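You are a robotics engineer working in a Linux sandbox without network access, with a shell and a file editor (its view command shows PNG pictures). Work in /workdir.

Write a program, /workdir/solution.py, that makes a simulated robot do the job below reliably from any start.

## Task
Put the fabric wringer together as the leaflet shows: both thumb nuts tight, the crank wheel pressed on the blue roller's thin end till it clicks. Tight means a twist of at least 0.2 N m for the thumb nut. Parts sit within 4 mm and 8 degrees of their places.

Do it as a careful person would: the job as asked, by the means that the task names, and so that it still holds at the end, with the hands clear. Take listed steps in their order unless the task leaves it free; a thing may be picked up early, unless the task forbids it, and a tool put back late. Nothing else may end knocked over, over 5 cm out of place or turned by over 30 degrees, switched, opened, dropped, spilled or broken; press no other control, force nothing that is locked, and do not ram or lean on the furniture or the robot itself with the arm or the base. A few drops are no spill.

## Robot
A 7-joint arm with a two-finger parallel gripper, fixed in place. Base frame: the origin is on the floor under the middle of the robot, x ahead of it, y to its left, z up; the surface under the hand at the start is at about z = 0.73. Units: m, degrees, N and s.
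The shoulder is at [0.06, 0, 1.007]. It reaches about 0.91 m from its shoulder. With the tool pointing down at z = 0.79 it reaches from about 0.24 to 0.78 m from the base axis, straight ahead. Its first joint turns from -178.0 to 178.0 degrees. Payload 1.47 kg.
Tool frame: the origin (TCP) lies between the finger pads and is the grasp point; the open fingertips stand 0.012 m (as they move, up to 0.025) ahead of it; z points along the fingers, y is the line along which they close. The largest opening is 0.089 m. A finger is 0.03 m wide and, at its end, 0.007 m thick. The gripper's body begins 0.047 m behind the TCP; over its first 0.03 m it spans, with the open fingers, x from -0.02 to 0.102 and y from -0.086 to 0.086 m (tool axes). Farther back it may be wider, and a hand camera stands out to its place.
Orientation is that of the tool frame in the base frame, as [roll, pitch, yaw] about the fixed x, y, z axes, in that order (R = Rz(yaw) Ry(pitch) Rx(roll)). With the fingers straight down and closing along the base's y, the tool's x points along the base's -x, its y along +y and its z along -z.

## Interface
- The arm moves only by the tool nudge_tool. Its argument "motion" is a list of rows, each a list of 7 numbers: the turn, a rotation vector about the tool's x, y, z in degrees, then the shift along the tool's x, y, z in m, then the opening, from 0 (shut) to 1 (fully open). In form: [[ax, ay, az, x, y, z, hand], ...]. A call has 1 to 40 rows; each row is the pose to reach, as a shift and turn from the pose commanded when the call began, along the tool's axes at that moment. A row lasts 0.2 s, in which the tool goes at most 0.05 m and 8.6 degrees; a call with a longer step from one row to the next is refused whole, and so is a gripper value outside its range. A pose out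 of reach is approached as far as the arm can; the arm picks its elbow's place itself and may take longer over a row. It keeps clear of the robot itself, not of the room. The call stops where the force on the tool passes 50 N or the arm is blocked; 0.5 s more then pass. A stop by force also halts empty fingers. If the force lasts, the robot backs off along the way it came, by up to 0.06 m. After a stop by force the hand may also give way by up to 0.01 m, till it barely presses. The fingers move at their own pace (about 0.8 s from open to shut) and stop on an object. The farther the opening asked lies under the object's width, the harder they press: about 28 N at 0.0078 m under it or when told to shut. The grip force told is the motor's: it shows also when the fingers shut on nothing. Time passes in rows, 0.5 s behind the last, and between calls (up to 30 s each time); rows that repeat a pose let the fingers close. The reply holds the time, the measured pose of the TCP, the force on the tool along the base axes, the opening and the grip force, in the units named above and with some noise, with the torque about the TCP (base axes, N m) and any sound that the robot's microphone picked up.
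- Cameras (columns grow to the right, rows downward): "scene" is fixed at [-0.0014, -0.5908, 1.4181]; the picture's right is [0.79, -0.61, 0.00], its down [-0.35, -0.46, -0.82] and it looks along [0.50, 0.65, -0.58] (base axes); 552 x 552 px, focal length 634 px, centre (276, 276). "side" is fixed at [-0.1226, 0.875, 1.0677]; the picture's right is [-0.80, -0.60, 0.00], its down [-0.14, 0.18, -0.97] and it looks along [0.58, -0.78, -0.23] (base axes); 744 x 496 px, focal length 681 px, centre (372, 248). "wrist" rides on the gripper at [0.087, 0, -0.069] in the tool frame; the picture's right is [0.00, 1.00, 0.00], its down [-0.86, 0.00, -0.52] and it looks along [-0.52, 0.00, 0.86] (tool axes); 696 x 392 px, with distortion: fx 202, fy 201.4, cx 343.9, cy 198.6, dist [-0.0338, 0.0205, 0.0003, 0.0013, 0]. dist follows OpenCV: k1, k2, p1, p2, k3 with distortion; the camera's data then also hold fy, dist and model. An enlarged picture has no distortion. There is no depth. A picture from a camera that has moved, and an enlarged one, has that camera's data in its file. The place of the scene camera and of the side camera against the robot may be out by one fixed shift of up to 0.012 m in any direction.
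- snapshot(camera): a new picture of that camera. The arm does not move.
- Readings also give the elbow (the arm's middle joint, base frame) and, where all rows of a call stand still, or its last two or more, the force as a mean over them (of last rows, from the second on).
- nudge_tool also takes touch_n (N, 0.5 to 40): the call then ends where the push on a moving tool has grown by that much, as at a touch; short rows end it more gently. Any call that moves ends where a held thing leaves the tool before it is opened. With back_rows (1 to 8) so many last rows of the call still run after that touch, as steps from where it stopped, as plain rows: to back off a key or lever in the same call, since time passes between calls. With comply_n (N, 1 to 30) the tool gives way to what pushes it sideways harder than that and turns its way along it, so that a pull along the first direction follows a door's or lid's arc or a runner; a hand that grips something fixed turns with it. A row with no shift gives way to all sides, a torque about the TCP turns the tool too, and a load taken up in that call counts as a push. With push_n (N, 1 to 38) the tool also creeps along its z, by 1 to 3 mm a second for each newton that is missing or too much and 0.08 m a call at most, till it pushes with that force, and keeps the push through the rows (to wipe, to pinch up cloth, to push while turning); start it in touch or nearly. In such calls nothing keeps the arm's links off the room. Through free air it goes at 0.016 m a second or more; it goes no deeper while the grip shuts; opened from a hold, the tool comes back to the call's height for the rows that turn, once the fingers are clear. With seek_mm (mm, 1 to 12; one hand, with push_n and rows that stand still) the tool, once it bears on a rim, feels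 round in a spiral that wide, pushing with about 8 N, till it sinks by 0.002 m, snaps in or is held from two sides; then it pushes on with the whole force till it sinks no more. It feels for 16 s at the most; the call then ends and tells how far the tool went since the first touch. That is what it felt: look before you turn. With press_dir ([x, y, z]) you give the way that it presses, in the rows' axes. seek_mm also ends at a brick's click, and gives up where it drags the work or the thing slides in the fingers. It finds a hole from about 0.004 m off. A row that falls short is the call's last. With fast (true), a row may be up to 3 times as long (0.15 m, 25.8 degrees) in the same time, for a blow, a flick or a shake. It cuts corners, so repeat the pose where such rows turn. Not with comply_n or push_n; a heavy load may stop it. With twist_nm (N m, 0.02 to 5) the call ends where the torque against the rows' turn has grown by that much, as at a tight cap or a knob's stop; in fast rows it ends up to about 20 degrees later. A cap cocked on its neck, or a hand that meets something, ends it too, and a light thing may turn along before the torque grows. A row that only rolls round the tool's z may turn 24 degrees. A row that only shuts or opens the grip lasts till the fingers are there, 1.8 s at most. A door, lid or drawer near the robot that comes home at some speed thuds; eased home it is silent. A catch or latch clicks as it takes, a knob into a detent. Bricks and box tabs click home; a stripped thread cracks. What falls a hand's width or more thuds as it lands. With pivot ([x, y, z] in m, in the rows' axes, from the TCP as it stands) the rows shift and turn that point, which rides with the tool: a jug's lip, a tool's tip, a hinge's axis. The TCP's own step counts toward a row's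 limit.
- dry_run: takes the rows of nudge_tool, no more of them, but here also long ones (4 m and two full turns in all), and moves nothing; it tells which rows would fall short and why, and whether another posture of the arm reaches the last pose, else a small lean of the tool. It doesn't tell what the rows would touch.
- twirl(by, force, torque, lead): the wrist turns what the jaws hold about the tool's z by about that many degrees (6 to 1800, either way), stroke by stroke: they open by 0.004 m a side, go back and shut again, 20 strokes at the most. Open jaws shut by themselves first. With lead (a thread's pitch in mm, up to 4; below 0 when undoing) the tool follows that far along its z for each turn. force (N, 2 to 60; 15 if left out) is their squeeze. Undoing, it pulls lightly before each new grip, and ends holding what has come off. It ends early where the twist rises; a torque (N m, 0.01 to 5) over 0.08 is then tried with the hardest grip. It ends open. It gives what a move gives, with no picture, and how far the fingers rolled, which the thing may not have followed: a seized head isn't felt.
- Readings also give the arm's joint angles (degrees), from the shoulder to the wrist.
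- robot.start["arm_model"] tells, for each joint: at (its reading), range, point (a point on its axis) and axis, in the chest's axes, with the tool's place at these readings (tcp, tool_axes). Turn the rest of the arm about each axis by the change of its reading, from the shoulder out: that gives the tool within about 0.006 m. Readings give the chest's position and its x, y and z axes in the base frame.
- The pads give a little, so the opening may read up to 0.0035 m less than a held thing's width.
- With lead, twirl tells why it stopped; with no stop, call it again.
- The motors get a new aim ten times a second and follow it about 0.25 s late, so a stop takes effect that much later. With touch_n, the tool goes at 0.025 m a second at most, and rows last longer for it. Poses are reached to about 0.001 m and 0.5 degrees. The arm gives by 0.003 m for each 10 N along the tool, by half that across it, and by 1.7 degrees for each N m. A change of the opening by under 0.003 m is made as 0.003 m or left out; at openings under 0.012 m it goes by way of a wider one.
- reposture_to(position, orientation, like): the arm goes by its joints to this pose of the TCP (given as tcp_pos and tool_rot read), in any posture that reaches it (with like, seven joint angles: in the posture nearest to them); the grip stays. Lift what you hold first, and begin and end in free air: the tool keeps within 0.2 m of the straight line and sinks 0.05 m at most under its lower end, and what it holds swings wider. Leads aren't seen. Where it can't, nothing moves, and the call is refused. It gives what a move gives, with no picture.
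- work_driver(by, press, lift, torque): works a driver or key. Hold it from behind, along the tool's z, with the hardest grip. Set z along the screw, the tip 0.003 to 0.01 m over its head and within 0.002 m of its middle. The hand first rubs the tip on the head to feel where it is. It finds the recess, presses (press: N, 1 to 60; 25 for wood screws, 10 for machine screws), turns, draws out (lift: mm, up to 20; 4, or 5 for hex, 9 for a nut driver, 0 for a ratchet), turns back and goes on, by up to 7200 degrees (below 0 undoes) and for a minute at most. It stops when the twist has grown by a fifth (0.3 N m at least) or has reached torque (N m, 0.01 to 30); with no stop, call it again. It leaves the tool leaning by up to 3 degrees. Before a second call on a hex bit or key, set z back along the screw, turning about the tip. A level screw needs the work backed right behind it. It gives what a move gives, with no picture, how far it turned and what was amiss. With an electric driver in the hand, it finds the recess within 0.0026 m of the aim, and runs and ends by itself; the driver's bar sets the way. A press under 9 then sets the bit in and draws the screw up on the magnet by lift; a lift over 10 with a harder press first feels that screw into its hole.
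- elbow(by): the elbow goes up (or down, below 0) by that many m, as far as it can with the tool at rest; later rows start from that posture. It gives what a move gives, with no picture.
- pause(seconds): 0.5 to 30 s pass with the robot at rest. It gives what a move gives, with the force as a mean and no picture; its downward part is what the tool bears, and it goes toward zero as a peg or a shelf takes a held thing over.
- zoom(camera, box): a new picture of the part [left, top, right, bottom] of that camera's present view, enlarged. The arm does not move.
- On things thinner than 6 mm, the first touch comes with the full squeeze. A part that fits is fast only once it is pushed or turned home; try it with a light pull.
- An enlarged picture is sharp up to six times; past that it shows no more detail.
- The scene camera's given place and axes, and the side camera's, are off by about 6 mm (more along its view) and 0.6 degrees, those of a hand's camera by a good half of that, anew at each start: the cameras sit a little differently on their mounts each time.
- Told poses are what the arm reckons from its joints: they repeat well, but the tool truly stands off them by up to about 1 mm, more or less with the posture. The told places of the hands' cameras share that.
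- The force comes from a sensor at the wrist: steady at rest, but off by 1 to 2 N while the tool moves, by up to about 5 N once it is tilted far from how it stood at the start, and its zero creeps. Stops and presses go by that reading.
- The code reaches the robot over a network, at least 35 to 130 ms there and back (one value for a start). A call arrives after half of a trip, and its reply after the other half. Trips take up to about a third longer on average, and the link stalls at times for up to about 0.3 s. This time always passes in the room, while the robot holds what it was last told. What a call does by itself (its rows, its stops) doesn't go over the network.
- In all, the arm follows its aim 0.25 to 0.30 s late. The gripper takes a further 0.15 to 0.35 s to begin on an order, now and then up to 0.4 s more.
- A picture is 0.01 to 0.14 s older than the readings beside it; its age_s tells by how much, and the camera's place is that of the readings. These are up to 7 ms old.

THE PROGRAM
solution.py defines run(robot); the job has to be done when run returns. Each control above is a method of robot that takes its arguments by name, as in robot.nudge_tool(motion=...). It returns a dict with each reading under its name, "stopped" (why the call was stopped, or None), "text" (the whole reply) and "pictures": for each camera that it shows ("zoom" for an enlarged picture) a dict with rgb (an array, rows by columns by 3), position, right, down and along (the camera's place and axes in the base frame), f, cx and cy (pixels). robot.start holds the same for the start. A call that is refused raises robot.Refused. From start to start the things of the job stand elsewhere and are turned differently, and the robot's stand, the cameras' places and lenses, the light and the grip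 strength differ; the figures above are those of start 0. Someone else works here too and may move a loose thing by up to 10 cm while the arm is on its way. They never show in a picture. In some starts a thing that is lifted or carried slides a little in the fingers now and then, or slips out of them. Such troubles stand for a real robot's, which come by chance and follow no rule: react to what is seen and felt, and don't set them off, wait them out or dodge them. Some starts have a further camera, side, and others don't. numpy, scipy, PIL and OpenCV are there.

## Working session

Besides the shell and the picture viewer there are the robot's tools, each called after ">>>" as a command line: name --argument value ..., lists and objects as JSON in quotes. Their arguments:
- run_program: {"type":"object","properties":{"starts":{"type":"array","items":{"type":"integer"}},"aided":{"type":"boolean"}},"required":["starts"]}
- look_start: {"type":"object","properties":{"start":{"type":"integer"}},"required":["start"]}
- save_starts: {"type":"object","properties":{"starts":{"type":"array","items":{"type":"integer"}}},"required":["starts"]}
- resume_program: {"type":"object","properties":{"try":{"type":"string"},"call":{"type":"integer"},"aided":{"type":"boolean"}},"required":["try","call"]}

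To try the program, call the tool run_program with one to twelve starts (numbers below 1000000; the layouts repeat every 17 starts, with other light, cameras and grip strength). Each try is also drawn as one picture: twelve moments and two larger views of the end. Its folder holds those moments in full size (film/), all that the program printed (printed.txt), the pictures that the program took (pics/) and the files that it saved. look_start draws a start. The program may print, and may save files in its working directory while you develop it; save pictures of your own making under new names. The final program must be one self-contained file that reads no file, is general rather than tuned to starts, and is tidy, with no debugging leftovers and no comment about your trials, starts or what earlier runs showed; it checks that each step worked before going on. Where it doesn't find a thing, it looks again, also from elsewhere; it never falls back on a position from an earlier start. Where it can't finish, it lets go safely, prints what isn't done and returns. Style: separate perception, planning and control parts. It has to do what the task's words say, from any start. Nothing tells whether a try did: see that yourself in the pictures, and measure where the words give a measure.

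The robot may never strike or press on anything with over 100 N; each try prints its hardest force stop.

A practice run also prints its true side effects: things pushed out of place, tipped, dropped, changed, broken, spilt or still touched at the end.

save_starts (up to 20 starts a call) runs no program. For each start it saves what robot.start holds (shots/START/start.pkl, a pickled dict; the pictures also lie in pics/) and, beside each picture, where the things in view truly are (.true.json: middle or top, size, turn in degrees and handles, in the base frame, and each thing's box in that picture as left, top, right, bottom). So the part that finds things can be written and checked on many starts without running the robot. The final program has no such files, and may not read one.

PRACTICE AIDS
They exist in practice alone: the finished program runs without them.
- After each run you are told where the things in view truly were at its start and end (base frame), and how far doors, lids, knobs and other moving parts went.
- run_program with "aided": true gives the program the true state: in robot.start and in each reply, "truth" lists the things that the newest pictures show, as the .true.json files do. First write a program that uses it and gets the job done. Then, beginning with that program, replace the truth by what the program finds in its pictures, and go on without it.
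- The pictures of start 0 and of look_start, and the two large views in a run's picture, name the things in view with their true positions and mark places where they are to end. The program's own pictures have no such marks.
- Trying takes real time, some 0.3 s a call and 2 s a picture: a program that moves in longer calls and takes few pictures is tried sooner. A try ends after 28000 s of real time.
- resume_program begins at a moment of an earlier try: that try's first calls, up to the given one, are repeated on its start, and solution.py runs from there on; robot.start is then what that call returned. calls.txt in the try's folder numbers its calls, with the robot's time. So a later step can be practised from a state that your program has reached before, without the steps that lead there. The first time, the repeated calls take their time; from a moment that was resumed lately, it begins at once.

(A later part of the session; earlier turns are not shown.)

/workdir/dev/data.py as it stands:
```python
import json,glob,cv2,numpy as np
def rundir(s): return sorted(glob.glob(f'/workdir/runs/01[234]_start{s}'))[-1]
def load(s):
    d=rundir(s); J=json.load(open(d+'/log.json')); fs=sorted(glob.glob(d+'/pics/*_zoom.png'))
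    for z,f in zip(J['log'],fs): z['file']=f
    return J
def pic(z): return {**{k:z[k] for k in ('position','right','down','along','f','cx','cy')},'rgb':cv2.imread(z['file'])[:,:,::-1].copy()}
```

```bash
cd /workdir && cat src/30_view.py src/32_find.py
```

```text
# ======================================================================================
# Perception
# ======================================================================================

class Camera:
    """A pinhole camera; eye is its pose, with x to the picture's right and y down."""

    def __init__(self, eye, focal, centre, size):
        self.eye, self.focal = eye, focal
        self.centre, self.size = np.array(centre, float), np.array(size, int)

    def pixels(self, in_camera):
        return self.centre + self.focal * in_camera[..., :2] / np.maximum(in_camera[..., 2:], MM)

    def project(self, points):
        return self.pixels(apply(inverse(self.eye), points))

    def level(self, height):
        """Homography from the level plane at that height to the array of pixels."""
        lens = np.diag([self.focal, self.focal, 1.0])
        lens[:2, 2] = self.centre - 0.5
        return lens @ (inverse(self.eye) @ pose(height * Z))[:3, [0, 1, 3]]

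    def ground(self, column, row, height):
        """The point at that height which shows at a pixel."""
        x, y, w = np.linalg.solve(self.level(height), [column, row, 1])
        return np.array([x / w, y / w, height])

    def scale(self, point):
        """Pixels per metre at a point."""
        return self.focal / max(apply(inverse(self.eye), point)[2], 0.02)

    def shows(self, pixels, border=4):
        return ((pixels > border) & (pixels < self.size - border)).all(axis=-1)

    def window(self, point, radius, size):
        """A camera in the same place that shows only the surroundings of a point."""
        ray = point - self.eye[:3, 3]
        eye = pose(self.eye[:3, 3], aligning(self.eye[:3, 2], ray) @ self.eye[:3, :3])
        return Camera(eye, size / 2 / radius * np.linalg.norm(ray), [size / 2] * 2, [size] * 2)

    def redraw(self, image, camera, height):
        """What another camera would see of this one's image, were all in it at that height."""
        homography = camera.level(height) @ np.linalg.inv(self.level(height))
        return cv2.warpPerspective(image, homography, tuple(camera.size))

    def silhouette(self, *bodies):
        """Mask of the pixels that these (solid, pose) pairs cover."""
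        mask = np.zeros(self.size[::-1], np.uint8)
        for solid, where in bodies:
            to_camera = inverse(self.eye) @ where
            for hull in solid.hulls:
                points = apply(to_camera, hull)
                if points[:, 2].min() > 0.01:
                    corners = ((self.pixels(points) - 0.5) * 8).astype(np.int32)
                    cv2.fillConvexPoly(mask, cv2.convexHull(corners), 1, shift=3)
        return mask


def ramp(values, low, high):
    return np.clip((values - low) / (high - low), 0, 1)


class View(Camera):
    """A picture without distortion.

    mount corrects the place that is told for its camera.  balance is the table's colour in an
    earlier picture, which stands in when this one shows too little of the table.
    """

    def __init__(self, picture, mount=np.eye(4), balance=None):
        self.rgb = np.asarray(picture["rgb"])
        axes = squared(np.array([picture["right"], picture["down"], picture["along"]]).T)
        self.told = pose(picture["position"], axes)
        super().__init__(self.told @ inverse(mount), picture["f"], (picture["cx"], picture["cy"]),
                         self.rgb.shape[1::-1])
        self.tones = cv2.GaussianBlur(np.log(self.rgb.astype(np.float32) + 25), (0, 0), 0.9)
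        self.smooth = cv2.GaussianBlur(self.rgb, (0, 0), 0.8)
        red, green, blue = np.log(self.smooth.astype(np.float32) + 8).transpose(2, 0, 1)
        self.hues = warm, cold, _ = np.array([red - green, blue - green, green])
        beige = (np.abs(warm - 0.15) < 0.2) & (np.abs(cold + 0.4) < 0.28) & (green > 4.2)
        if balance is None or beige.mean() > 0.35:
            balance = np.median(self.hues[:, beige | (not beige.any())], axis=1)
        self.balance = balance

    def colours(self):
        """How much each pixel looks like each material, judged against the table's own colour."""
        warm, cold, light = self.hues - self.balance[:, None, None]
        step = max(12, round(self.focal / 27))
        around = cv2.resize(ndimage.median_filter(light[::step, ::step], 9), tuple(self.size))
        glint = ramp(light - np.maximum(around, 0), 0.15, 0.3) * (self.smooth[..., 0] > 245)
        plain = ramp(np.abs(warm), 0.25, 0.17)
        grey = plain * ramp(cold, 0.04, 0.11) * ramp(cold, 0.42, 0.34)
        return {
            "green": ramp(warm, -0.13, -0.25) * ramp(cold, 0.35, 0.25),
            "red": ramp(warm, 0.3, 0.5),
            "blue": ramp(cold, 0.25, 0.38) * ramp(light, -0.2, -0.4),
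            "brass": np.maximum(ramp(cold, -0.28, -0.48) * ramp(warm, 0.6, 0.45), glint),
            "black": plain * ramp(light - np.maximum(around, -0.3), -0.45, -0.75)
                     * ramp(cold, -0.3, -0.1),
            "steel": grey * ramp(light, -1.3, -1.0),
            "white": grey * ramp(light, -0.35, -0.05),
            "wood": ramp(warm - cold, 0.05, 0.15) * ramp(cold, -0.5, -0.4) * ramp(warm, 0.4, 0.3)
                    * ramp(light, -0.6, -0.35),
            "table": ramp(np.hypot(warm, cold), 0.25, 0.15) * ramp(light, -0.8, -0.55),
        }

    def layers(self):
        return np.dstack([self.tones, 0.3 * self.colours["red"].astype(np.float32)])

    def find_edges(self, pixels, normals, reach, by_red):
        """Offset along each normal of the likeliest edge within reach, and its contrast.

        by_red: the points at which only a change from red to not red counts.
        """
        offsets = np.arange(-reach - 1.5, reach + 1.6, 0.5)
        tangents = normals[:, ::-1] * (1, -1)
        line = pixels[:, None] + offsets[:, None] * normals[:, None] - 0.5
        profile = np.mean([cv2.remap(self.layers, (line + k * tangents[:, None]).astype(np.float32),
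                                     None, cv2.INTER_LINEAR, borderMode=cv2.BORDER_REPLICATE)
                           for k in (-1.5, 0, 1.5)], axis=0)
        profile *= np.where(by_red[:, None, None], (0, 0, 0, 1), (1, 1, 1, 0))
        slope = np.linalg.norm(profile[:, 4:] - profile[:, :-4], axis=2)
        before, here, after = slope[:, :-2], slope[:, 1:-1], slope[:, 2:]
        offsets = offsets[3:-3]
        merit = np.where((here >= after) & (here > before),
                         np.sqrt(here) * np.exp(-(offsets / reach) ** 2), 0)
        best = np.arange(len(pixels)), merit.argmax(axis=1)
        bend = np.minimum(before[best] - 2 * here[best] + after[best], -1e-9)
        return (offsets[best[1]] + np.clip(0.25 * (before[best] - after[best]) / bend, -0.5, 0.5),
                np.where(merit[best] > 0, here[best], 0))


class Unknown:
    """A pose to be measured: a guess, and how far off it may be (mm and degrees, own axes)."""

    def __init__(self, guess, spread):
        self.guess = guess
        self.spread = np.array(spread, float) * np.repeat([MM, math.radians(1)], 3)
        self.deviation = np.zeros(6)

    @property
    def pose(self):
        return self.guess @ twist(self.deviation * self.spread)


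class Sighting:
    """A solid in a view.  The chain of poses, known or not, leads from the camera to the solid."""

    def __init__(self, view, solid, *chain, screens=()):
        self.view, self.solid, self.chain, self.screens = view, solid, chain, screens
        self.sample()

    @classmethod
    def of(cls, view, solid, *chain, **options):
        """A sighting whose chain starts at the base frame."""
        return cls(view, solid, inverse(view.eye), *chain, **options)

    def links(self):
        poses = [link.pose if isinstance(link, Unknown) else link for link in self.chain]
        return list(itertools.accumulate(poses, np.matmul))

    def sample(self):
        """Picks the edge points that are in the picture and not behind one of the screens."""
        to_camera = self.links()[-1]
        self.scale = self.view.focal / max(apply(to_camera, self.solid.middle)[2], 0.05)
        step = max(3 / self.scale, self.solid.radius / 60)
        points, tangents, outline = self.solid.edges(inverse(to_camera)[:3, 3], step)
        in_camera = apply(to_camera, points)
        pixels = self.view.pixels(in_camera)
        rays = in_camera / np.linalg.norm(in_camera, axis=1, keepdims=True)
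        keep = (self.view.shows(pixels) & (in_camera[:, 2] > 0.02)
                & (np.abs((tangents @ to_camera[:3, :3].T * rays).sum(axis=1)) < 0.97))
        for solid, where in self.screens:
            local = inverse(where) @ self.view.eye
            depth = solid.cast(local[:3, 3], rays[keep] @ local[:3, :3].T)[0]
            keep[keep] = depth > np.linalg.norm(in_camera[keep], axis=1) - 1.0 * MM
        self.share = keep.sum() / max(len(keep), 1)
        self.points, self.tangents, self.outline = points[keep], tangents[keep], outline[keep]
        self.by_red = self.outline & self.solid.ribbed

    def trace(self):
        """Camera-frame points, pixels and picture normals of the edge points."""
        to_camera = self.links()[-1]
        points = apply(to_camera, self.points)
        pixels = self.view.pixels(points)
        along = self.view.pixels(apply(to_camera, self.points + 0.1 * MM * self.tangents)) - pixels
        along /= np.linalg.norm(along, axis=1, keepdims=True) + 1e-12
        return points, pixels, along[:, ::-1] * (-1, 1)

    def equations(self, unknowns, reach):
        """How the unknowns move each edge point, how far it has to go, and its weight."""
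        points, pixels, normals = self.trace()
        reach = min(max(2.0, reach * self.scale), 45)
        offsets, contrast = self.view.find_edges(pixels, normals, reach, self.by_red)
        slant = (normals * points[:, :2]).sum(axis=1) / points[:, 2]
        pull = self.view.focal * np.c_[normals, -slant] / points[:, 2:]
        rows = np.zeros((len(points), len(unknowns), 6))
        for link, to_camera in zip(self.chain, self.links()):
            if isinstance(link, Unknown):
                local, lever = pull @ to_camera[:3, :3], apply(inverse(to_camera), points)
                rows[:, unknowns.index(link)] = np.c_[local, np.cross(lever, local)] * link.spread
        return (rows.reshape(len(points), -1) / reach, offsets / reach,
                np.clip(contrast / 0.15, 0, 1) ** 2)

    def support(self):
        """The share of its edges that the picture shows, among those of the worst direction."""
        if len(self.points) < 12:
            return 0.0
        _, pixels, normals = self.trace()
        slack = max(1.2, (1.2 if self.solid.ribbed else 0.6) * MM * self.scale)
        offsets, contrast = self.view.find_edges(pixels, normals, 2 * slack, self.by_red)
        found = np.clip(contrast / 0.1, 0, 1) * (np.abs(offsets) < slack)
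        directions = np.linalg.eigh(normals.T @ normals)[1]
        weights = (normals @ directions).T ** 4 * (1 + self.outline)
        return float((weights @ found / (weights.sum(axis=1) + 1)).min())


def fit(sightings, reach):
    """Moves the unknown poses till the solids' edges lie on the pictures' edges."""
    unknowns = list({id(link): link for s in sightings for link in s.chain
                     if isinstance(link, Unknown)}.values())
    finest = (2.0 if sightings[0].solid.ribbed else 0.6) * MM
    for stage, span in enumerate(np.geomspace(reach, min(reach, finest), 6)):
        if stage == 3:
            for sighting in sightings:
                sighting.sample()
        blocks = [s.equations(unknowns, span) for s in sightings if len(s.points) > 3]
        if not blocks:
            return
        rows, offsets, trust = (np.concatenate(part) for part in zip(*blocks))
        deviations = np.concatenate([u.deviation for u in unknowns])
        change = np.zeros(len(deviations))
        for _ in range(6):
            weights = 2 * trust / (1 + ((offsets - rows @ change) / 0.35) ** 2) ** 2
            change = np.linalg.solve(rows.T @ (rows * weights[:, None]) + np.eye(len(change)),
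                                     rows.T @ (weights * offsets) - deviations)
        for unknown, step in zip(unknowns, change.reshape(-1, 6)):
            unknown.deviation = unknown.deviation + step


class Item:
    """A part that has been seen somewhere, and how sure that is."""

    def __init__(self, kind, where, merit=1.0):
        self.kind, self.pose, self.merit = kind, where, merit
        self.share, self.seen_closely, self.stale = 1.0, False, False

    @property
    def body(self):
        return self.kind.solid, self.pose

    @property
    def middle(self):
        return apply(self.pose, self.kind.solid.middle)

    def anchor(self):
        """A level pose at its middle, with x along its length."""
        return pose(self.middle, turn(Z, heading(self.pose[:3, 2 if self.kind.round else 0])))

    def surroundings(self, margin):
        """The corners of a box around it."""
        solid = self.kind.solid
        return apply(self.pose, solid.corners + margin * np.sign(solid.corners - solid.middle))

    def nearest_likeness(self, other):
        """Of the poses that look just like its own, the one turned least from another pose."""
        same = max((self.pose @ like for like in self.kind.likenesses),
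                   key=lambda p: np.trace(p[:3, :3].T @ other[:3, :3]))
        if self.kind.round:
            return pose(same[:3, 3], aligning(other[:3, 2], same[:3, 2]) @ other[:3, :3])
        return same

    def clashes(self, other):
        """Whether the two can't both be there."""
        return min(a.kind.solid.distance(apply(inverse(a.pose), [b.middle]))[0]
                   for a, b in ((self, other), (other, self))) < 7 * MM


def refine(item, views, spread, reach, screens=None):
    """The item fitted to the views; spread is along the base axes, x turned to its length.

    The last view is trusted; the others may be a little off, across the line to the last one.
    """
    anchor = item.anchor()
    unknown, held = Unknown(anchor, spread), inverse(anchor) @ item.pose
    sightings = []
    for view, hiding in zip(views, screens or [()] * len(views)):
        line = spin(Z, heading((view.eye - views[-1].eye)[:3, 3]))
        slack = [] if view is views[-1] else [Unknown(line, (0, 0.8, 0.3, 0, 0, 0)), inverse(line)]
        sightings.append(Sighting.of(view, item.kind.solid, *slack, unknown, held, screens=hiding))
    fit(sightings, reach)
    support = np.average([s.support() for s in sightings], 0, [s.share + 1e-6 for s in sightings])
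    item = Item(item.kind, unknown.pose @ held, support)
    item.share = max(s.share for s in sightings)
    return item


def peaks(image, floor, gap, most):
    """Column and row of the highest spots of an image."""
    tops = np.argwhere((image > floor) & (image == ndimage.maximum_filter(image, 2 * gap + 1)))
    found = []
    for top in sorted(tops, key=lambda at: -image[tuple(at)]):
        if all(np.abs(top[::-1] - other).max() > gap for other in found):
            found.append(top[::-1])
    return found[:most]


def overhead(centre, yaw, span, grain):
    """A camera far above a point, whose pixels are squares of that grain on the table."""
    size = round(span / grain)
    return Camera(pose(centre + 10 * Z, downward(yaw)), 10 / grain, [size / 2] * 2, [size] * 2)


def stamp(mask, rim):
    """Weights that give the mean of an image within a mask less the mean just around it."""
    around = cv2.dilate(mask, np.ones((2 * rim + 3,) * 2)) - cv2.dilate(mask, np.ones((3, 3)))
    return (mask / max(mask.sum(), 1) - around / max(around.sum(), 1)).astype(np.float32)


def long_guesses(view, kind, colour, centre, span):
    """Poses at which a patch of the part's colour, length and width shows around a centre."""
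    grain = 2.5 * MM
    length, width, height = kind.patch
    centre = centre + height * Z
    colour = cv2.GaussianBlur(colour, (0, 0), max(0.3, 0.4 * grain * view.scale(centre)))
    inner = 2 * np.round(kind.patch[:2] / grain / 2).astype(int) + 1
    found = []
    for yaw in range(0, 180, 3):
        camera = overhead(centre, yaw, span, grain)
        top = view.redraw(colour, camera, centre[2])
        within, outer = (cv2.boxFilter(top, -1, tuple(s), normalize=False)
                         for s in (inner, inner + 8))
        match = within / inner.prod() - (outer - within) / ((inner + 8).prod() - inner.prod())
        for _ in range(3):
            _, merit, _, (column, row) = cv2.minMaxLoc(match)
            found.append((merit, pose(camera.ground(column, row, centre[2]), turn(Z, yaw))))
            cv2.rectangle(match, (column - inner[0], row - inner[1] - 3),
                          (column + inner[0], row + inner[1] + 3), 0, -1)
    best = []
    for merit, where in sorted(found, key=lambda f: -f[0]):
        offsets = [np.abs(apply(inverse(other), where[:3, 3])) for other in best]
        if merit > 0.25 and all(x > 0.6 * length or y > width + 0.01 for x, y, _ in offsets):
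            best.append(where)
    rest = pose(rotation=kind.rests[0][:3, :3]) if kind.round else pose(-height * Z)
    flips = [UPRIGHT] if kind.reversible else [UPRIGHT, HALF_TURN]
    return [slid @ flip @ rest for where in best[:4] for flip in flips
            for slid in slides(view, kind, colour, where, rest)]


def slides(view, kind, colour, where, rest):
    """A long part's guess moved along its length, where a patch of colour places it worst."""
    if kind is not FRAME:
        return [where @ pose(slide * MM * X) for slide in (0, -7, 7)]
    options = [where @ pose(slide * MM * X) for slide in range(-48, 49, 6)]
    return [max(options, key=lambda at: colour_match(view, Item(kind, at @ rest), colour))]


def small_guesses(view, kind, colour, spot, height):
    """The resting poses near a spot whose silhouettes match the coloured pixels best."""
    size, margin = 72, 12
    camera = view.window(spot, 1.2 * kind.solid.radius + 12 * MM, size)
    blur = 0.4 * view.scale(spot) / camera.scale(spot)
    patch = view.redraw(cv2.GaussianBlur(colour, (0, 0), max(0.3, blur)), camera, spot[2])
    found = []
    for rest in kind.rests:
        level = abs(rest[2, 2]) > 0.99
        matches = []
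        for yaw in range(0, 180 if level else 360, 400 if level and kind.round else 12):
            where = pose(height * Z, turn(Z, yaw)) @ rest
            middle = apply(where, kind.solid.middle)
            where = shifted(where, camera.ground(*camera.centre - 0.5, middle[2]) - middle)
            mask = camera.silhouette((kind.solid, where))[margin:-margin, margin:-margin]
            _, merit, _, at = cv2.minMaxLoc(cv2.matchTemplate(patch, stamp(mask, 2), cv2.TM_CCORR))
            moved = camera.ground(*(camera.centre - 0.5 + at - margin), middle[2])
            matches.append((merit, shifted(where, moved - apply(where, kind.solid.middle))))
        found.append(max(matches, key=lambda m: m[0]))
    floor = max(0.3, 0.85 * max(merit for merit, _ in found))
    return [where for merit, where in found if merit > floor]


def colour_match(view, item, colour):
    """How much more of its colour the item's silhouette has than what lies just around it."""
    solid = item.kind.solid
    if item.kind.patch is not None and item.kind.round:
        solid = Solid(cylinders=[max(solid.cylinders / MM, key=lambda c: c[2] * (c[4] - c[3]))])
    rim = max(2, round(2.5 * MM * view.scale(item.middle)))
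    return float((stamp(view.silhouette((solid, item.pose)), rim) * colour).sum())


def find(view, kinds, centre, span, known=(), hints=(), props=()):
    """What may be parts of these kinds on the surface around a centre; some may be the same thing.

    known: bodies that are already accounted for and may hide things.  hints: items to try too.
    props: the solids among the known on which a part may lie.
    """
    taken, propping = (view.silhouette(*(body for body in known if (body[0] in props) == prop))
                       for prop in (False, True))
    taken, ground = cv2.dilate(taken, np.ones((3, 3))), np.maximum(view.colours["table"], propping)
    found = []
    for kind in kinds:
        colour = view.colours[kind.colour] * (1 - taken)
        if kind.patch is not None:
            guesses = long_guesses(view, kind, colour, centre, span)
            spread, reach = (5, 5, 6 if kind is FRAME else 2, 0, 0, 3), 7 * MM
        else:
            guesses = [where for spot in colour_spots(view, kind, colour, ground, centre, span)
                       for where in small_guesses(view, kind, colour, spot, centre[2])]
            spread, reach = (3, 3, 3, 3, 3, 8), 2.5 * MM
        for where in guesses + [hint.pose for hint in hints if hint.kind is kind]:
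            item = refine(Item(kind, where), [view], spread, reach, [known])
            match = max(0, colour_match(view, item, colour))
            item.merit = math.sqrt(item.merit * item.share * match)
            if kind.mark:
                mark = Sighting.of(view, kind.mark, item.pose, screens=known)
                item.merit *= 0.7 + 0.3 * (mark.support() if mark.share > 0.5 else 0.5)
            elif kind.patch is None and where[2, 2] < 0.99:
                item.merit *= 0.93
            found.append(item)
    return found


def colour_spots(view, kind, colour, ground, centre, span):
    """Places with a spot of the part's colour and about its size, and with ground around it."""
    grain, height = 2 * MM, centre[2] + kind.solid.middle[2]
    camera = overhead(centre, 0, span, grain)
    radius = 0.5 * kind.solid.radius / grain
    blur = max(0.3, 0.4 * grain * view.scale(centre))
    top, ground = (view.redraw(cv2.GaussianBlur(image, (0, 0), blur), camera, height)
                   for image in (colour, ground))
    spots = cv2.GaussianBlur(top, (0, 0), 0.8 * radius) - cv2.GaussianBlur(top, (0, 0), 3 * radius)
    spots *= cv2.GaussianBlur(ground, (0, 0), 3 * radius) > 0.15
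    return [camera.ground(*at, height) for at in peaks(spots, 0.2, round(2 * radius), 8)]


def sifted(items, floor=0.4):
    """The likely items, best first, less those that clash with a better or a newer one."""
    kept = []
    for item in sorted(items, key=lambda i: -i.merit * (0.65 if i.stale else 1)):
        if item.merit > floor and not any(item.clashes(other) for other in kept):
            kept.append(item)
    return sorted(kept, key=lambda i: -i.merit)
```

```bash
cd /workdir && cat src/40_kin.py; cat dev/clean.py dev/debug.py dev/x_base.py; cat dev/x_2.py; ls dev runs | head -150
```

```text
# ======================================================================================
# Planning
# ======================================================================================

class Kinematics:
    """The arm's joints: where they put the tool, and which angles reach a pose."""

    USUAL = np.array([0.0, 0.0, 0.0, 125.0, 0.0, 55.0, 0.0])
    STRAIN = np.array([0.0, 0.3, 1.0, 0.0, 0.25, 0.0, 0.1])
    NEAREST = 0.2
    MARGIN = np.array([10.0, 10.0, 10.0, 3.0, 12.0, 10.0, 8.0])

    def __init__(self, start):
        model = start["arm_model"]
        chest = pose(start["chest position"], np.array(start["chest axes"]).T)
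        self.at = np.array(model["at"])
        self.limits = np.array(model["range"]).T + np.outer([1, -1], self.MARGIN)
        self.points = apply(chest, model["point"])
        self.axes = np.array([unit(a) for a in model["axis"]]) @ chest[:3, :3].T
        self.tool = chest @ pose(model["tcp"], squared(np.array(model["tool_axes"]).T))
        self.shoulder = self.points[1]
        self.cross = np.array([np.cross(np.eye(3), a) for a in self.axes])

    def forward(self, joints):
        """Tool poses, joint points and joint axes for rows of joint angles."""
        angles = np.radians(np.atleast_2d(joints) - self.at)[..., None, None]
        steps = np.tile(np.eye(4), (len(angles), 7, 1, 1))
        steps[..., :3, :3] += (np.sin(angles) * self.cross
                               + (1 - np.cos(angles)) * (self.cross @ self.cross))
        steps[..., :3, 3] = self.points - np.einsum("njab,jb->nja", steps[..., :3, :3], self.points)
        for j in range(1, 7):
            steps[:, j] = steps[:, j - 1] @ steps[:, j]
        points = np.einsum("njab,jb->nja", steps[..., :3, :3], self.points) + steps[..., :3, 3]
        axes = np.einsum("njab,jb->nja", steps[..., :3, :3], self.axes)
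        return steps[:, 6] @ self.tool, points, axes

    def solve(self, targets, seeds, rounds=30, relax=0.0):
        """Joint angles for each target from its seed, and whether they reach it."""
        joints = np.array(seeds, float)
        for left in range(rounds, -1, -1):
            tools, points, axes = self.forward(joints)
            turns = Rotation.from_matrix(targets[:, :3, :3] @ tools[:, :3, :3].transpose(0, 2, 1))
            error = np.c_[(targets - tools)[:, :3, 3], 0.3 * turns.as_rotvec()]
            if left == 0:
                return joints, np.linalg.norm(error, axis=1) < 1.0 * MM
            columns = np.dstack([np.cross(axes, tools[:, None, :3, 3] - points), 0.3 * axes])
            drift = np.radians(self.USUAL - joints) * self.STRAIN * (relax if left > 8 else 0)
            error -= np.einsum("nja,nj->na", columns, drift)
            gram = columns.transpose(0, 2, 1) @ columns + 2e-4 * np.eye(6)
            step = np.degrees(drift + (columns @ np.linalg.solve(gram, error[..., None]))[..., 0])
            step /= np.maximum(1, np.abs(step).max(axis=1, keepdims=True) / 25)
            joints = np.clip(joints + step, *self.limits)

    def strain(self, joints):
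        """How awkward a posture is: far from the usual one, near a limit or near a dead point."""
        room = np.minimum(joints - self.limits[0], self.limits[1] - joints)
        cramped = (np.maximum(0, 1 - room[..., [4, 6]] / 25) ** 2).sum(axis=-1)
        cramped += np.maximum(0, 1 - room[..., 3] / 12) ** 2 / 2
        dead = np.maximum(0, 1 - joints[..., 5] / 22) ** 2
        return ((self.STRAIN * np.radians(joints - self.USUAL) ** 2).sum(axis=-1)
                + cramped + np.minimum(dead, 1.5))

    def postures(self, targets):
        """The least awkward posture for each target and its strain, infinite if out of reach."""
        targets = np.asarray(targets)
        variants = [(0, 0, 55), (0, 70, 55), (0, -70, 55), (0, 0, -25), (35, 0, 55), (-35, 0, 55)]
        seeds = np.tile(self.USUAL, (len(targets), len(variants), 1))
        seeds[:, :, [2, 4, 5]] = variants
        for target, rows in zip(targets, seeds):
            azimuth = heading(target[:3, 3] - 0.2 * target[:3, 2] - self.shoulder)
            rows[:, 0] = azimuth - rows[:, 2]
        tools = self.forward(seeds.reshape(-1, 7))[0]
        many = np.repeat(targets, len(variants), axis=0)
        turns = tools[:, :3, :3].transpose(0, 2, 1) @ many[:, :3, :3]
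        roll = np.arctan2(turns[:, 1, 0] - turns[:, 0, 1], turns[:, 0, 0] + turns[:, 1, 1])
        seeds = seeds.reshape(-1, 7)
        seeds[:, 6] = np.degrees(roll)
        joints, reached = self.solve(many, seeds, relax=0.3)
        wrists = self.forward(joints)[1][:, 4] - self.shoulder
        reached &= (np.hypot(wrists[:, 0], wrists[:, 1]) > self.NEAREST) | (wrists[:, 2] > -0.005)
        strains = np.where(reached, self.strain(joints), np.inf).reshape(len(targets), -1)
        best = strains.argmin(axis=1) + np.arange(len(targets)) * len(variants)
        return joints[best], strains.min(axis=1)
exec(open('/workdir/dev/rv.py').read())
class Clean:
    """Views of a run without debug logs."""
    def __init__(s,name,frame_xy,yaw,calib=(2,3,4)):
        s.d=f'/workdir/runs/{name}'; s.fs=sorted(glob.glob(s.d+'/pics/*_zoom.png'),key=lambda f:int(f.split('/')[-1].split('_')[0]))
        w=s.pic(s.d+'/pics/000_wrist.png'); s.cam=HandCamera.__new__(HandCamera); s.cam.lens=View(w); s.cam.mount=np.eye(4)
        eye=View(w).told; R=eye[:3,:3]@np.array([[0,1,0],[-.857,0,-.515],[-.515,0,.857]]); s.cam.told=inverse(pose(eye[:3,3]-R@(.087,0,-.069),squared(R)))@eye
        s.bal=[]; b=None
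        for f in s.fs: b=View(s.pic(f),balance=b).balance; s.bal.append(b)
        F=pose((*frame_xy,.739),turn(Z,yaw))
        f=s.cam.calibrate([(s.view(i),s.hand(i,.0888)) for i in calib],F); s.cam.lower(f[2,3]-.739); s.F=F
    def pic(s,f): return {**json.load(open(f[:-4]+'.json')),'rgb':cv2.imread(f)[:,:,::-1].copy()}
    def view(s,i): return View(s.pic(s.fs[i]),s.cam.mount,s.bal[max(i-1,0)])
    def tool(s,i): return s.view(i).told@inverse(s.cam.told)
    def hand(s,i,w): return hand_solid(w),s.tool(i)


# ---------------- development logging ----------------
import time as _time, pickle as _pickle, traceback as _tb, sys as _sys, os as _os
np.set_printoptions(precision=1,suppress=True,linewidth=200)
class _D: log=None; n=0; A=None; truth=None; views=[]; t=0; robot=None
def L(*a): print(f'{_D.n} {_D.t:.0f}s',*a,file=_D.log,flush=True)
_KIND={'wringer frame':FRAME,'drip pan':PAN,'blue drive roller':BLUE_ROLLER,'white roller':WHITE_ROLLER,'top bar':BAR,'brass bearing':BEARING,'pressure block':BLOCK,'red spring':SPRING,'guide rod':ROD,'thumb nut':NUT,'crank wheel':WHEEL}
class _Robot:
    def __init__(s,r): s.r=r; s.start=r.start; s.Refused=r.Refused
    def __getattr__(s,name):
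        def call(**k):
            r=getattr(s.r,name)(**k); _D.n+=1; _D.t=r.get('time_s',_D.t)
            if name=='zoom':
                if 'truth' in r: _D.truth=r['truth'] if isinstance(r['truth'],list) else r['truth']['things']
                z=r['pictures']['zoom']; A=_D.A
                _D.views.append(dict(n=_D.n,pic={q:z[q] for q in z if q!='rgb'},tool=A.arm.tool,width=A.arm.width,mount=A.scout.camera.mount,balance=A.scout.camera.balance,frame=A.bench.frame,height=A.bench.height,
                  fitted=[(q.name,p) for q,p in A.bench.fitted],loose=[(i.kind.name,i.pose,i.merit) for i in A.bench.loose],load=A.hand.load and (A.hand.load.kind.name,A.hand.load.pose),truth=_D.truth,by=_sys._getframe(3).f_code.co_name))
            odd=[l for l in r.get('text','').split('\n') if l.startswith('heard') or 'out of reach' in l or 'leant' in l or (l.startswith('hardest') and l!=getattr(_D,'hard',''))]
            for l in odd:
                if l.startswith('hardest'): _D.hard=l
            if (r.get('stopped') and 'as much as was asked' not in r['stopped']) or (odd and name!='dry_run'): L('  !',name,r.get('stopped'),*odd)
            if name=='dry_run' and 'every row is in reach' not in r['text']: L('  dry',r['text'][:160])
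            return r
        return call
def _true(kind,near):
    c=[t for t in _D.truth or [] if _KIND.get(t['name']) is kind]
    if not c: return ''
    t=min(c,key=lambda t:np.linalg.norm(t['centre']-near)); return f"true{(t['centre']-near)*1e3} tilt{t['tilt']}"
def _wrap(cls,name,after=None,before=None):
    f=getattr(cls,name) if cls else globals()[name]
    def g(*a,**k):
        b=before(*a,**k) if before else None
        r=f(*a,**k)
        if after: after(r,b,*a,**k)
        return r
    setattr(cls,name,g) if cls else globals().__setitem__(name,g)
def _d(a,b): m=inverse(a)@b; return f'{m[:3,3]*1e3}{rotation_vector(m[:3,:3])}'
def _tilt(T): return round(angle_between(T[:3,2],-Z))
def _fr(s):
    p=inverse(_D.A.bench.frame)@s.tool if _D.A.bench.frame is not None else s.tool
    return p[:3,3]*1e3
_wrap(Scout,'calibrate',lambda r,b,s,f:L('calib',_d(np.eye(4),s.camera.mount),s.bench.frame[:3,3]*1e3))
_wrap(Scout,'touch_base',lambda r,b,s:L('touch',_d(np.eye(4),s.camera.mount),s.bench.frame[:3,3]*1e3))
_wrap(Scout,'survey',lambda r,b,s,*a,**k:L('survey',*[f'{i.kind.name.split()[-1]}{i.merit*100:.0f}' for i in s.bench.loose]))
_wrap(Scout,'confirm',lambda r,b,s,i,o:L(' confirm',i.kind.name,f'pic{len(_D.views)-1}',_d(b,i.pose),'up',round(i.pose[2,2],2),'z',round((i.pose[2,3]-s.bench.height)*1e3,1),_true(i.kind,i.middle)),lambda s,i,o:i.pose)

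def _ml(r,l,T,tag):
    mid=np.vstack(l.kind.room.hulls); mid=(mid.min(0)+mid.max(0))/2; c=[t for t in _D.truth or [] if _KIND.get(t['name']) is l.kind]; e=''
    if c: t=min(c,key=lambda t:np.linalg.norm(t['centre']-T[:3,3])); e=f"true{(apply(inverse(T),t['centre'])-apply(r.pose,mid))*1e3} tilt{t['tilt']}"
    L('  load',f'pic{len(_D.views)-1}',round(r.merit,2),_d(pose(.015*Z),r.pose@inverse(l.pose)@pose(.015*Z)),e,tag)
_wrap(Hold,'__init__',lambda r,b,s,l,v,T,*a:_ml(s.load,l,T,f'hold {s.looks[1].merit:.2f}'))
_wrap(Hold,'review',lambda r,b,s,v,T,*a:_ml(r[0],s.load,T,'SLID' if r[1] else ''))
_wrap(None,'locate',lambda r,b,*a:L('  locate',r and (r.kind.name,round(float(r.merit),2))))
_refine=refine
def refine(item,*a,**k):
    r=_refine(item,*a,**k); _D.last=r; return r
_wrap(Scout,'track_frame',lambda r,b,s,v,*a:L('  frame',f'pic{len(_D.views)-1}',round(_D.last.merit,2),round(_D.last.share,2),_d(b,_D.last.pose)),lambda s,v,*a:s.bench.frame)
_D.rec=[]
_wrap(None,'recognise',lambda r,b,*a:_D.rec.append((len(_D.views)-1,r.merit)))
def _sf(r,b,s,st):
    per={}
    for p,m in _D.rec: per.setdefault(p,[]).append(m)
    _D.rec=[]
    L(' fitted',st.kind.name,round(r[0],2),r[1] and _d(s.bench.frame@st.seats[0],r[1].pose),*[f'pic{p}:{m[0]:.2f}/{max(m[1:]):.2f}' for p,m in per.items()],_true(st.kind,apply(s.bench.frame@st.seats[0],st.kind.solid.middle)))
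_wrap(Scout,'sight_fitted',_sf)
_wrap(Arm,'feel',lambda r,b,s,t,*a:L('  feel',r,'from',b[0],'at',_fr(s),'off',_D.A.bench.frame[:3,:3].T@(s.tool[:3,3]-t[:3,3])*1e3,'F',s.force-b[1],'T',np.round((s.torque-b[2])*100),'w',s.width),lambda s,t,*a:(_D.A.bench.frame[:3,:3].T@(s.tool[:3,3]-s.aim[:3,3])*1e3,s.force,s.torque))
_wrap(Arm,'push',lambda r,b,s,d,n,k=0:L('  push',n,k,s.text.split('stopped')[-1][:150].replace('\n',' ') if k else '','at',_fr(s),'F',s.force-b[0],'T',np.round((s.torque-b[1])*100),'turn',rotation_vector(s.tool[:3,:3]@b[2][:3,:3].T),'w',s.width),lambda s,*a:(s.force,s.torque,s.tool))
_wrap(Assembly,'ease_in',lambda r,b,s,st,seat,rise:L('  ease',r,round(rise*1e3,1),(apply(inverse(s.bench.frame)@s.arm.tool,s.hand.load.pose[:3,3])-seat[:3,3])*1e3))
_wrap(Arm,'twirl',lambda r,b,s,*a:L('  twirl',r,_fr(s),))
_wrap(Arm,'reposture',lambda r,b,s,*a:L('  reposture',r,s.joints))
_wrap(Hand,'grip',None,lambda s,i,p:L(' pick',i.kind.name,'cost',round(p.cost,1),'tilt',_tilt(p.pick),_tilt(p.goal@p.grip.pose),'drop',round(p.drop*1e3),'open',round(p.opening*1e3),s.arm.joints.round()))
_NAMED={k.name:k for k in [FRAME]+LONG_KINDS+SMALL_KINDS}
_D.states={}; _D.resume=None
def _items(l): return [(i.kind.name,i.pose,i.merit) for i in l]
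def _state(A):
    b=A.bench; c=A.scout.camera
    return dict(start=_D.start,tool0=_D.tool0,mount=c.mount,balance=c.balance,bench={k:v for k,v in b.__dict__.items() if k not in('fitted','loose','fixtures')},
      fitted=[(k.name,p) for k,p in b.fitted],loose=_items(b.loose),doubted=_items(A.scout.doubted),
      cradles=[(next((k.name for k in LONG_KINDS if k.cradle is s),None),p) for s,p in b.fixtures],aim=A.arm.aim,opening=A.arm.opening)
def _step(s,st):
    L('STEP',st.kind.name,s.attempt)
    if not s.hand.load: _D.states[_D.n]=_pickle.dumps(_state(s))
_wrap(Assembly,'fit',None,_step)
_wrap(Assembly,'take_note',None,lambda s,e:L('SETBACK',_sys.exc_info()[1],[f.name for f in _tb.extract_tb(_sys.exc_info()[2]) if f.name!='g'][1:]))
_init=Assembly.__init__
def _i(s,r):
    S=_D.resume; _D.A=s
    if S is None:
        w=r.start['pictures']['wrist']
        _D.start={k:r.start[k] for k in('arm_model','chest position','chest axes')}; _D.start['pictures']={'wrist':{k:w[k] for k in w if k!='rgb'}}
        _init(s,r); _D.tool0=s.arm.tool; return
    _D.start=S['start']; _D.tool0=S['tool0']
    r.start={**r.r.pause(seconds=0.5),**S['start']}; _D.n+=1; r.start['pictures']={'wrist':{**S['start']['pictures']['wrist'],'rgb':np.full((392,696,3),128,np.uint8)}}
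    _init(s,r); c=s.scout.camera; c.told=inverse(S['tool0'])@c.lens.told; s.planner.eye=c.told[:3,3]; c.mount=S['mount']; c.balance=S['balance']
    b=s.bench; b.__dict__.update(S['bench']); b.fitted=[(_NAMED[n],p) for n,p in S['fitted']]
    b.loose,s.scout.doubted=([Item(_NAMED[n],p,m) for n,p,m in S[k]] for k in('loose','doubted'))
    b.fixtures=[(_NAMED[n].cradle if n else STAND,p) for n,p in S['cradles']]; s.arm.aim=S['aim']; s.arm.opening=S['opening']
    s.get_ready=lambda:None
Assembly.__init__=_i
_run=run
def run(robot):
    _D.log=open('log.txt','w'); t0=_time.time()
    try: _run(_Robot(robot))
    finally:
        _pickle.dump(_D.views,open('views.pkl','wb')); _pickle.dump(_D.states,open('states.pkl','wb')); print('real',round(_time.time()-t0),'cpu',round(_time.process_time()))
_wrap(Hand,'drag',lambda r,b,s,i,t,w:L(' drag',i.kind.name,w*1e3))
_wrap(Scout,'inspect',None,lambda s,i:L(' inspect',i.kind.name))
_wrap(Assembly,'set_down',None,lambda s,g:L(' set_down',g[:3,3]*1e3))
_wrap(Scout,'refind_frame',lambda r,b,s:L(' refind',_d(b,s.bench.frame)),lambda s:s.bench.frame)
_wrap(Scout,'feel_floor',lambda r,b,s:L('  floor',round(r*1e3,1)))
_wrap(Arm,'rub',lambda r,b,s,*a:L('  rub',_fr(s),s.force-b),lambda s,*a:s.force)
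_wrap(Assembly,'turn_wringer',lambda r,b,s,g:L(' turned',_d(g,s.bench.frame),_true(FRAME,s.bench.frame[:3,3]+.08*Z)))
_wrap(None,'skew',lambda r,b,*a:L('  skew',round(r,1),a,_D.A.arm.force,_D.A.arm.torque))
_wrap(Scout,'search_wringer',lambda r,b,s,k:L('in wringer',*[f'{i.kind.name.split()[-1]}{i.merit*100:.0f}{apply(inverse(s.bench.frame),i.middle)*1e3}{_true(k,i.middle)}' for i in s.bench.loose if i.kind is k]))
_fit=Assembly.fit
def _skip(s,st):
    if _D.resume is not None and LEAFLET.index(st)<len(s.bench.fitted): return
    _fit(s,st)
Assembly.fit=_skip

import base64
def _truth(name):
    r=_D.robot.r.snapshot(camera='scene'); t=r['truth']; t=t if isinstance(t,list) else t['things']
    return [x for x in t if x['name']==name]
def _pan(tag=''):
    for p in _truth('drip pan'):
        L('   PAN',tag,apply(inverse(_D.F),np.array(p['centre']))*1e3,p['yaw'],p['tilt'],'tool',_fr(_D.A.arm),_D.A.arm.force)
def _setup(robot):
    _D.robot=robot
    r=robot.r.pause(seconds=0.5); S=_pickle.loads(base64.b64decode(START0)); w=robot.r.snapshot(camera='wrist')['pictures']['wrist']
    robot.start={**S,**r,'pictures':{'wrist':w}}
    A=Assembly(robot); f=_truth('wringer frame')[0]
    _D.F=pose((*f['centre'][:2],0.739),turn(Z,f['yaw']))
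    A.hand.arm.follow([shifted(A.arm.aim,0.1*Z)])
    A.bench.place_frame(_D.F,0.739)
    A.scout.calibrate(_D.F); e=0.739-A.bench.height; A.scout.camera.lower(-e); A.bench.place_frame(A.bench.frame,0.739)
    return A
def _run(robot):
    _D.robot=robot
    r=robot.r.pause(seconds=0.5); S=_pickle.loads(base64.b64decode(START0)); w=robot.r.snapshot(camera='wrist')['pictures']['wrist']
    robot.start={**S,**r,'pictures':{'wrist':w}}
    A=Assembly(robot); A.scout.camera.mount=MOUNT; A.scout.camera.balance=BAL
    F=pose((.464,.326,.739),turn(Z,129)); A.bench.place_frame(F,.739); A.bench.outward=unit((1,1,0)); A.attempt=1
    A.bench.fitted=[(s.kind,s.seats[0]) for s in LEAFLET[:-1]]; st=LEAFLET[-1]
    def show(tag): L(tag,A.arm.tool[:3,3]*1e3,A.arm.joints,[(x['centre'],x['yaw']) for x in _truth('wringer frame')])
    _wrap(Hand,'climb',lambda *a:show('climbed'))
    show('begin')
    if MODE==0: A.leave(st,st.seats[0])
    else: A.hand.let_go()
    show('left')
    if MODE: A.bench.frame=F@pose((-.004,.008,0),turn(Z,5))
    A.check(st,False); show('checked'); A.withdraw(); show('end')
dev:
_resume.py
a.py
build.sh
c1.py
c2.py
c3.py
cal1.py
clean.py
col1.py
ctx.sh
d2
d3
data.py
debug.py
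dims.py
dropin.py
dump.py
e1.py
e2.py
e3.py
ed.py
f1.py
f2.py
final.py
g1.py
g2.py
g3.py
h1.py
h2.py
h2.sh
h2r.py
k1.py
kn.pkl
kn.py
lay.py
lay2.py
lay3.py
lf.py
lib.py
m.png
m0.png
m2.png
m3.png
m4.png
m_frame.py
m_frame2.py
m_frame3.py
m_parts.py
meas.py
mont.py
mounts.pkl
p1.py
poses.pkl
q1.py
q2.py
q3.py
q4.py
q5.py
q6.py
q7.py
reg.py
resume.sh
rv.py
scenes.png
show.py
showframe.py
showload.py
slides.py
slips.py
solution_046.py
solution_056.py
st.py
sum.sh
t1.py
t2.py
t3.py
t30.py
t4.py
t5.py
t6.py
t7.py
t8.py
tlib.py
trun.py
wrists.png
x1.py
x_1.py
x_2.py
x_base.py
x_frame.pkl
x_frame2.pkl
x_frame3.pkl
x_nut.py
x_push.py
x_s114.py
x_s117.py
xc.py
xlib.py

runs:
002_start0
003_start0
004_start0
005_start0
006_start0
007_start0
008_start0
009_start0
010_start0
011_start0
012_start14
012_start7
013_start0
013_start1
013_start2
013_start3
013_start4
013_start5
013_start6
013_start8
014_start10
014_start11
014_start12
014_start13
014_start15
014_start16
014_start9
015_start5
016_start0
017_start0
018_start0
019_start0
020_start0
021_start0
022_start0
022_start15
023_start0
023_start15
023_start5
023_start9
024_start0
025_start0
026_start15
027_start1
027_start14
027_start16
027_start2
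027_start3
027_start4
```

```bash
cd /workdir && cat dev/rv.py | head -40; ls runs/056_start120/pics | wc -l; sed -n '325,345p' runs/056_start120/calls.txt | cut -c1-160; python3 - <<'E'
import cv2,glob,numpy as np
fs=sorted(glob.glob('/workdir/runs/056_start120/pics/*_zoom.png'),key=lambda f:int(f.split('/')[-1].split('_')[0]))
ims=[cv2.resize(cv2.imread(fs[i]),(560,315)) for i in (66,67,68,69)]
cv2.imwrite('/tmp/m.png',np.vstack([np.hstack(ims[:2]),np.hstack(ims[2:])]))
print([fs[i].split('/')[-1] for i in (66,67,68,69)])
E
```

```text
exec(open('/workdir/dev/lib.py').read())
NAMED={k.name:k for k in [FRAME]+LONG_KINDS+SMALL_KINDS}
class Run:
    def __init__(s,name):
        s.d=glob.glob(f'/workdir/runs/{name}')[0]; s.V=pickle.load(open(s.d+'/views.pkl','rb')); s.files=sorted(glob.glob(s.d+'/pics/*_zoom.png'),key=lambda f:int(f.split('/')[-1].split("_")[0]))[-len(s.V):]
    def view(s,i):
        z=s.V[i]; return View({**z['pic'],'rgb':cv2.imread(s.files[i])[:,:,::-1].copy()},z['mount'],z['balance'])
    def hand(s,i): return hand_solid(round(s.V[i]['width'],4)),s.V[i]['tool']
    def fitted(s,i): return [(NAMED[n].room,s.V[i]['frame']@p) for n,p in s.V[i]['fitted']]
    def load(s,i): z=s.V[i]['load']; return z and Item(NAMED[z[0]],z[1])
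def crop(im,v,P,half,size=348):
    c=v.project(P); h=half*v.scale(P); k=size/(2*h)
    return cv2.warpAffine(im,np.array([[k,0,size/2-k*(c[0]-.5)],[0,k,size/2-k*(c[1]-.5)]]),(size,size),flags=cv2.INTER_CUBIC),lambda p:(p-c)*k+size/2
def closeup(v,P,half,sightings,size=348,gain=1.6):
    im,f=crop(np.clip(v.rgb[:,:,::-1]*float(gain),0,255).astype(np.uint8),v,P,half,size)
    for s,col in zip(sightings,[(255,0,255),(0,255,255),(255,255,0)]):
        for p in f(s.trace()[1]): cv2.circle(im,(int(p[0]),int(p[1])),1,col,-1)
    return im
340
325 516.1 s nudge_tool
326 518.0 s nudge_tool
327 519.9 s nudge_tool
328 520.0 s zoom
329 521.6 s nudge_tool
330 521.9 s dry_run
331 525.6 s nudge_tool
332 526.0 s dry_run
333 530.0 s nudge_tool
334 530.1 s zoom
335 531.3 s dry_run
336 537.3 s nudge_tool
337 537.4 s zoom
338 537.6 s dry_run
339 539.4 s nudge_tool
340 539.5 s zoom
341 540.5 s dry_run
342 542.1 s nudge_tool
343 543.1 s nudge_tool
344 545.5 s nudge_tool
345 547.5 s nudge_tool
['376_zoom.png', '379_zoom.png', '382_zoom.png', '389_zoom.png']
```

View /tmp/m.png

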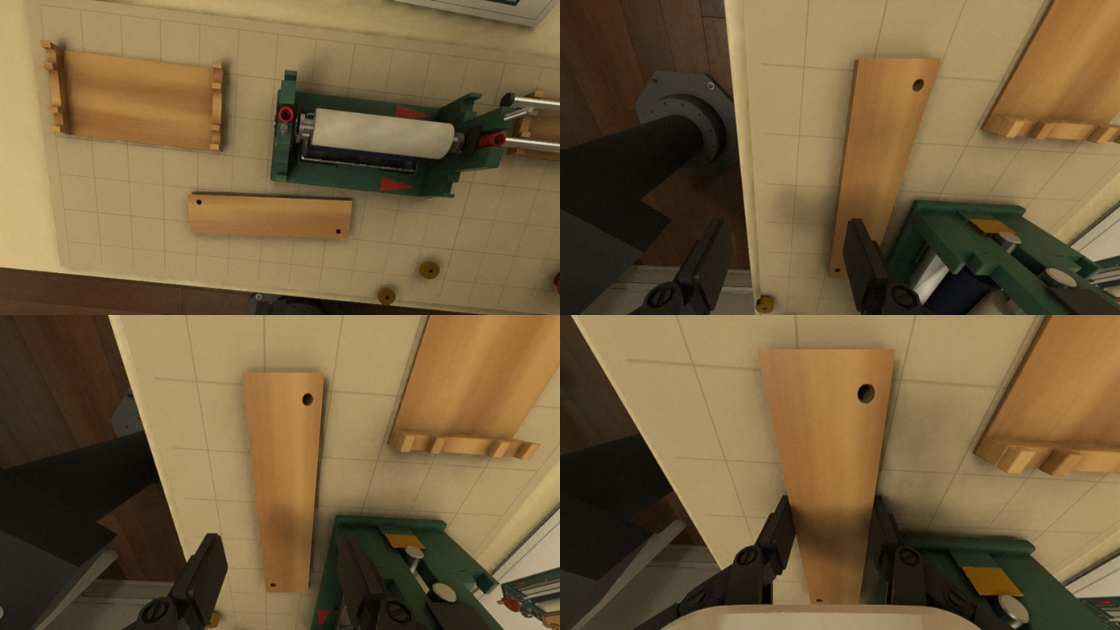

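```bash
cd /workdir && cat dev/lib.py | head -30; cut -c1-200 dev/x_s114.py; cat dev/ed.py dev/build.sh dev/resume.sh; ls shots | tr '\n' ' '; ls runs/056_start120; cat runs/056_start120/printed.txt; ls -d runs/*/views.pkl | wc -l
```

```text
import sys,glob,time,pickle,json; sys.path.insert(0,'/workdir/dev')
for _f in sorted(glob.glob('/workdir/src/*.py')): exec(compile(open(_f).read(),_f,'exec'))
from data import *
np.set_printoptions(precision=2,suppress=True,linewidth=170)
KIND={'wringer frame':FRAME,'drip pan':PAN,'blue drive roller':BLUE_ROLLER,'white roller':WHITE_ROLLER,'top bar':BAR,'brass bearing':BEARING,'pressure block':BLOCK,'red spring':SPRING,'guide rod':ROD,'thumb nut':NUT,'crank wheel':WHEEL}
def truepose(t):
    k=KIND[t['name']]
    if k in(BLUE_ROLLER,WHITE_ROLLER,ROD): R=turn(Z,t['yaw']+90)@turn(Y,90)
    else: R=turn(Z,t['yaw'])
    mid=k.solid.middle.copy()
    if k is FRAME: mid[2]=0.08
    return pose(np.array(t['centre'])-R@mid,R)
def overlay(view,sightings,gain=1.2):
    im=np.clip(view.rgb[:,:,::-1]*float(gain),0,255).astype(np.uint8).copy()
    for s in sightings:
        for p in s.trace()[1]:
            x,y=int(p[0]),int(p[1])
            if 1<=x<im.shape[1] and 0<=y<im.shape[0]: im[y,x]=(255,0,255); im[y,x-1]=(255,255,255)
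    return im
def sheet(ims,cols,out='/workdir/dev/m.png',scale=1):
    if scale!=1: ims=[cv2.resize(i,None,fx=scale,fy=scale,interpolation=cv2.INTER_AREA) for i in ims]
    H=max(i.shape[0] for i in ims); W=max(i.shape[1] for i in ims); M=np.zeros(((len(ims)+cols-1)//cols*H,cols*W,3),np.uint8)
    for k,i in enumerate(ims): M[k//cols*H:k//cols*H+i.shape[0],k%cols*W:k%cols*W+i.shape[1]]=i if i.ndim==3 else i[...,None]
    cv2.imwrite(out,M)
def label(im,t): cv2.putText(im,str(t),(3,14),0,.5,(255,255,0),1); return im
MOUNT=np.array([[0.9999915571582862, -0.0031699709893878, 0.0026147458905059285, -0.0036444630167420094], [0.0031874106896455107, 0.9999725232513591, -0.006692768889236143, -0.006334179400391604], [-0
START0=b'gASVEAQAAAAAAAB9lCiMCWFybV9tb2RlbJR9lCiMAmF0lF2UKEdAVMzMzMzMzUfANDCj1wo9cUfASBmZmZmZmkdAXE64UeuFH0fALjhR64UeuEdAVDeuFHrhSEfAYZhR64UeuGWMBXJhbmdllF2UKF2UKEfAZeAAAAAAAEdAZeAAAAAAAGVdlChHwF0AAAA
import glob
def sub(prefix,old,new,count=1):
    f=glob.glob(f'/workdir/src/{prefix}*')[0]; s=open(f).read()
    assert s.count(old)>=1,(f,old[:70]); assert count==0 or s.count(old)==count,(f,'count',s.count(old),old[:70])
    open(f,'w').write(s.replace(old,new))
def redo(prefix,start,end,new):
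    """replace from the line starting with start up to (not including) end"""
    f=glob.glob(f'/workdir/src/{prefix}*')[0]; s=open(f).read()
    assert s.count(start)==1,(f,s.count(start),start); i=s.index(start); j=len(s) if end is None else s.index(end,i+1)
    open(f,'w').write(s[:i]+new+s[j:])
cd /workdir; if [ "$1" = clean ]; then cat src/*.py > solution.py; else cat src/*.py dev/debug.py $1 > solution.py; fi; python -m py_compile solution.py && rm -rf __pycache__
cd /workdir; python - "$@" <<'X'
import sys,pickle,glob,base64
d=glob.glob(f'/workdir/runs/{sys.argv[1]}')[0]; S=pickle.load(open(d+'/states.pkl','rb')); n=int(sys.argv[2])
open('dev/_resume.py','w').write(f"\nimport base64\n_D.resume=_pickle.loads(base64.b64decode({base64.b64encode(S[n])!r})); _D.n={n}\n"+(open(sys.argv[3]).read() if len(sys.argv)>3 else ''))
X
bash dev/build.sh dev/_resume.py
0 1 10 11 114 117 12 13 14 15 16 2 3 4 5 6 7 8 9 calls.txt
film
film.png
pics
printed.txt
solution.py
top bar: the part left the fingers
top bar: it doesn't go into its place
top bar: it doesn't go into its place
top bar: the part left the fingers
top bar: it doesn't go into its place
top bar: it doesn't go into its place
top bar: it doesn't go into its place
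top bar: it doesn't go into its place
Not fitted: top bar, thumb nut, thumb nut, guide rod, guide rod, crank wheel
88
```

>>> save_starts --starts '[120]'

```text
shots/120: start.pkl, pics/000_scene.true.json, pics/000_wrist.true.json, pics/000_side.true.json
```

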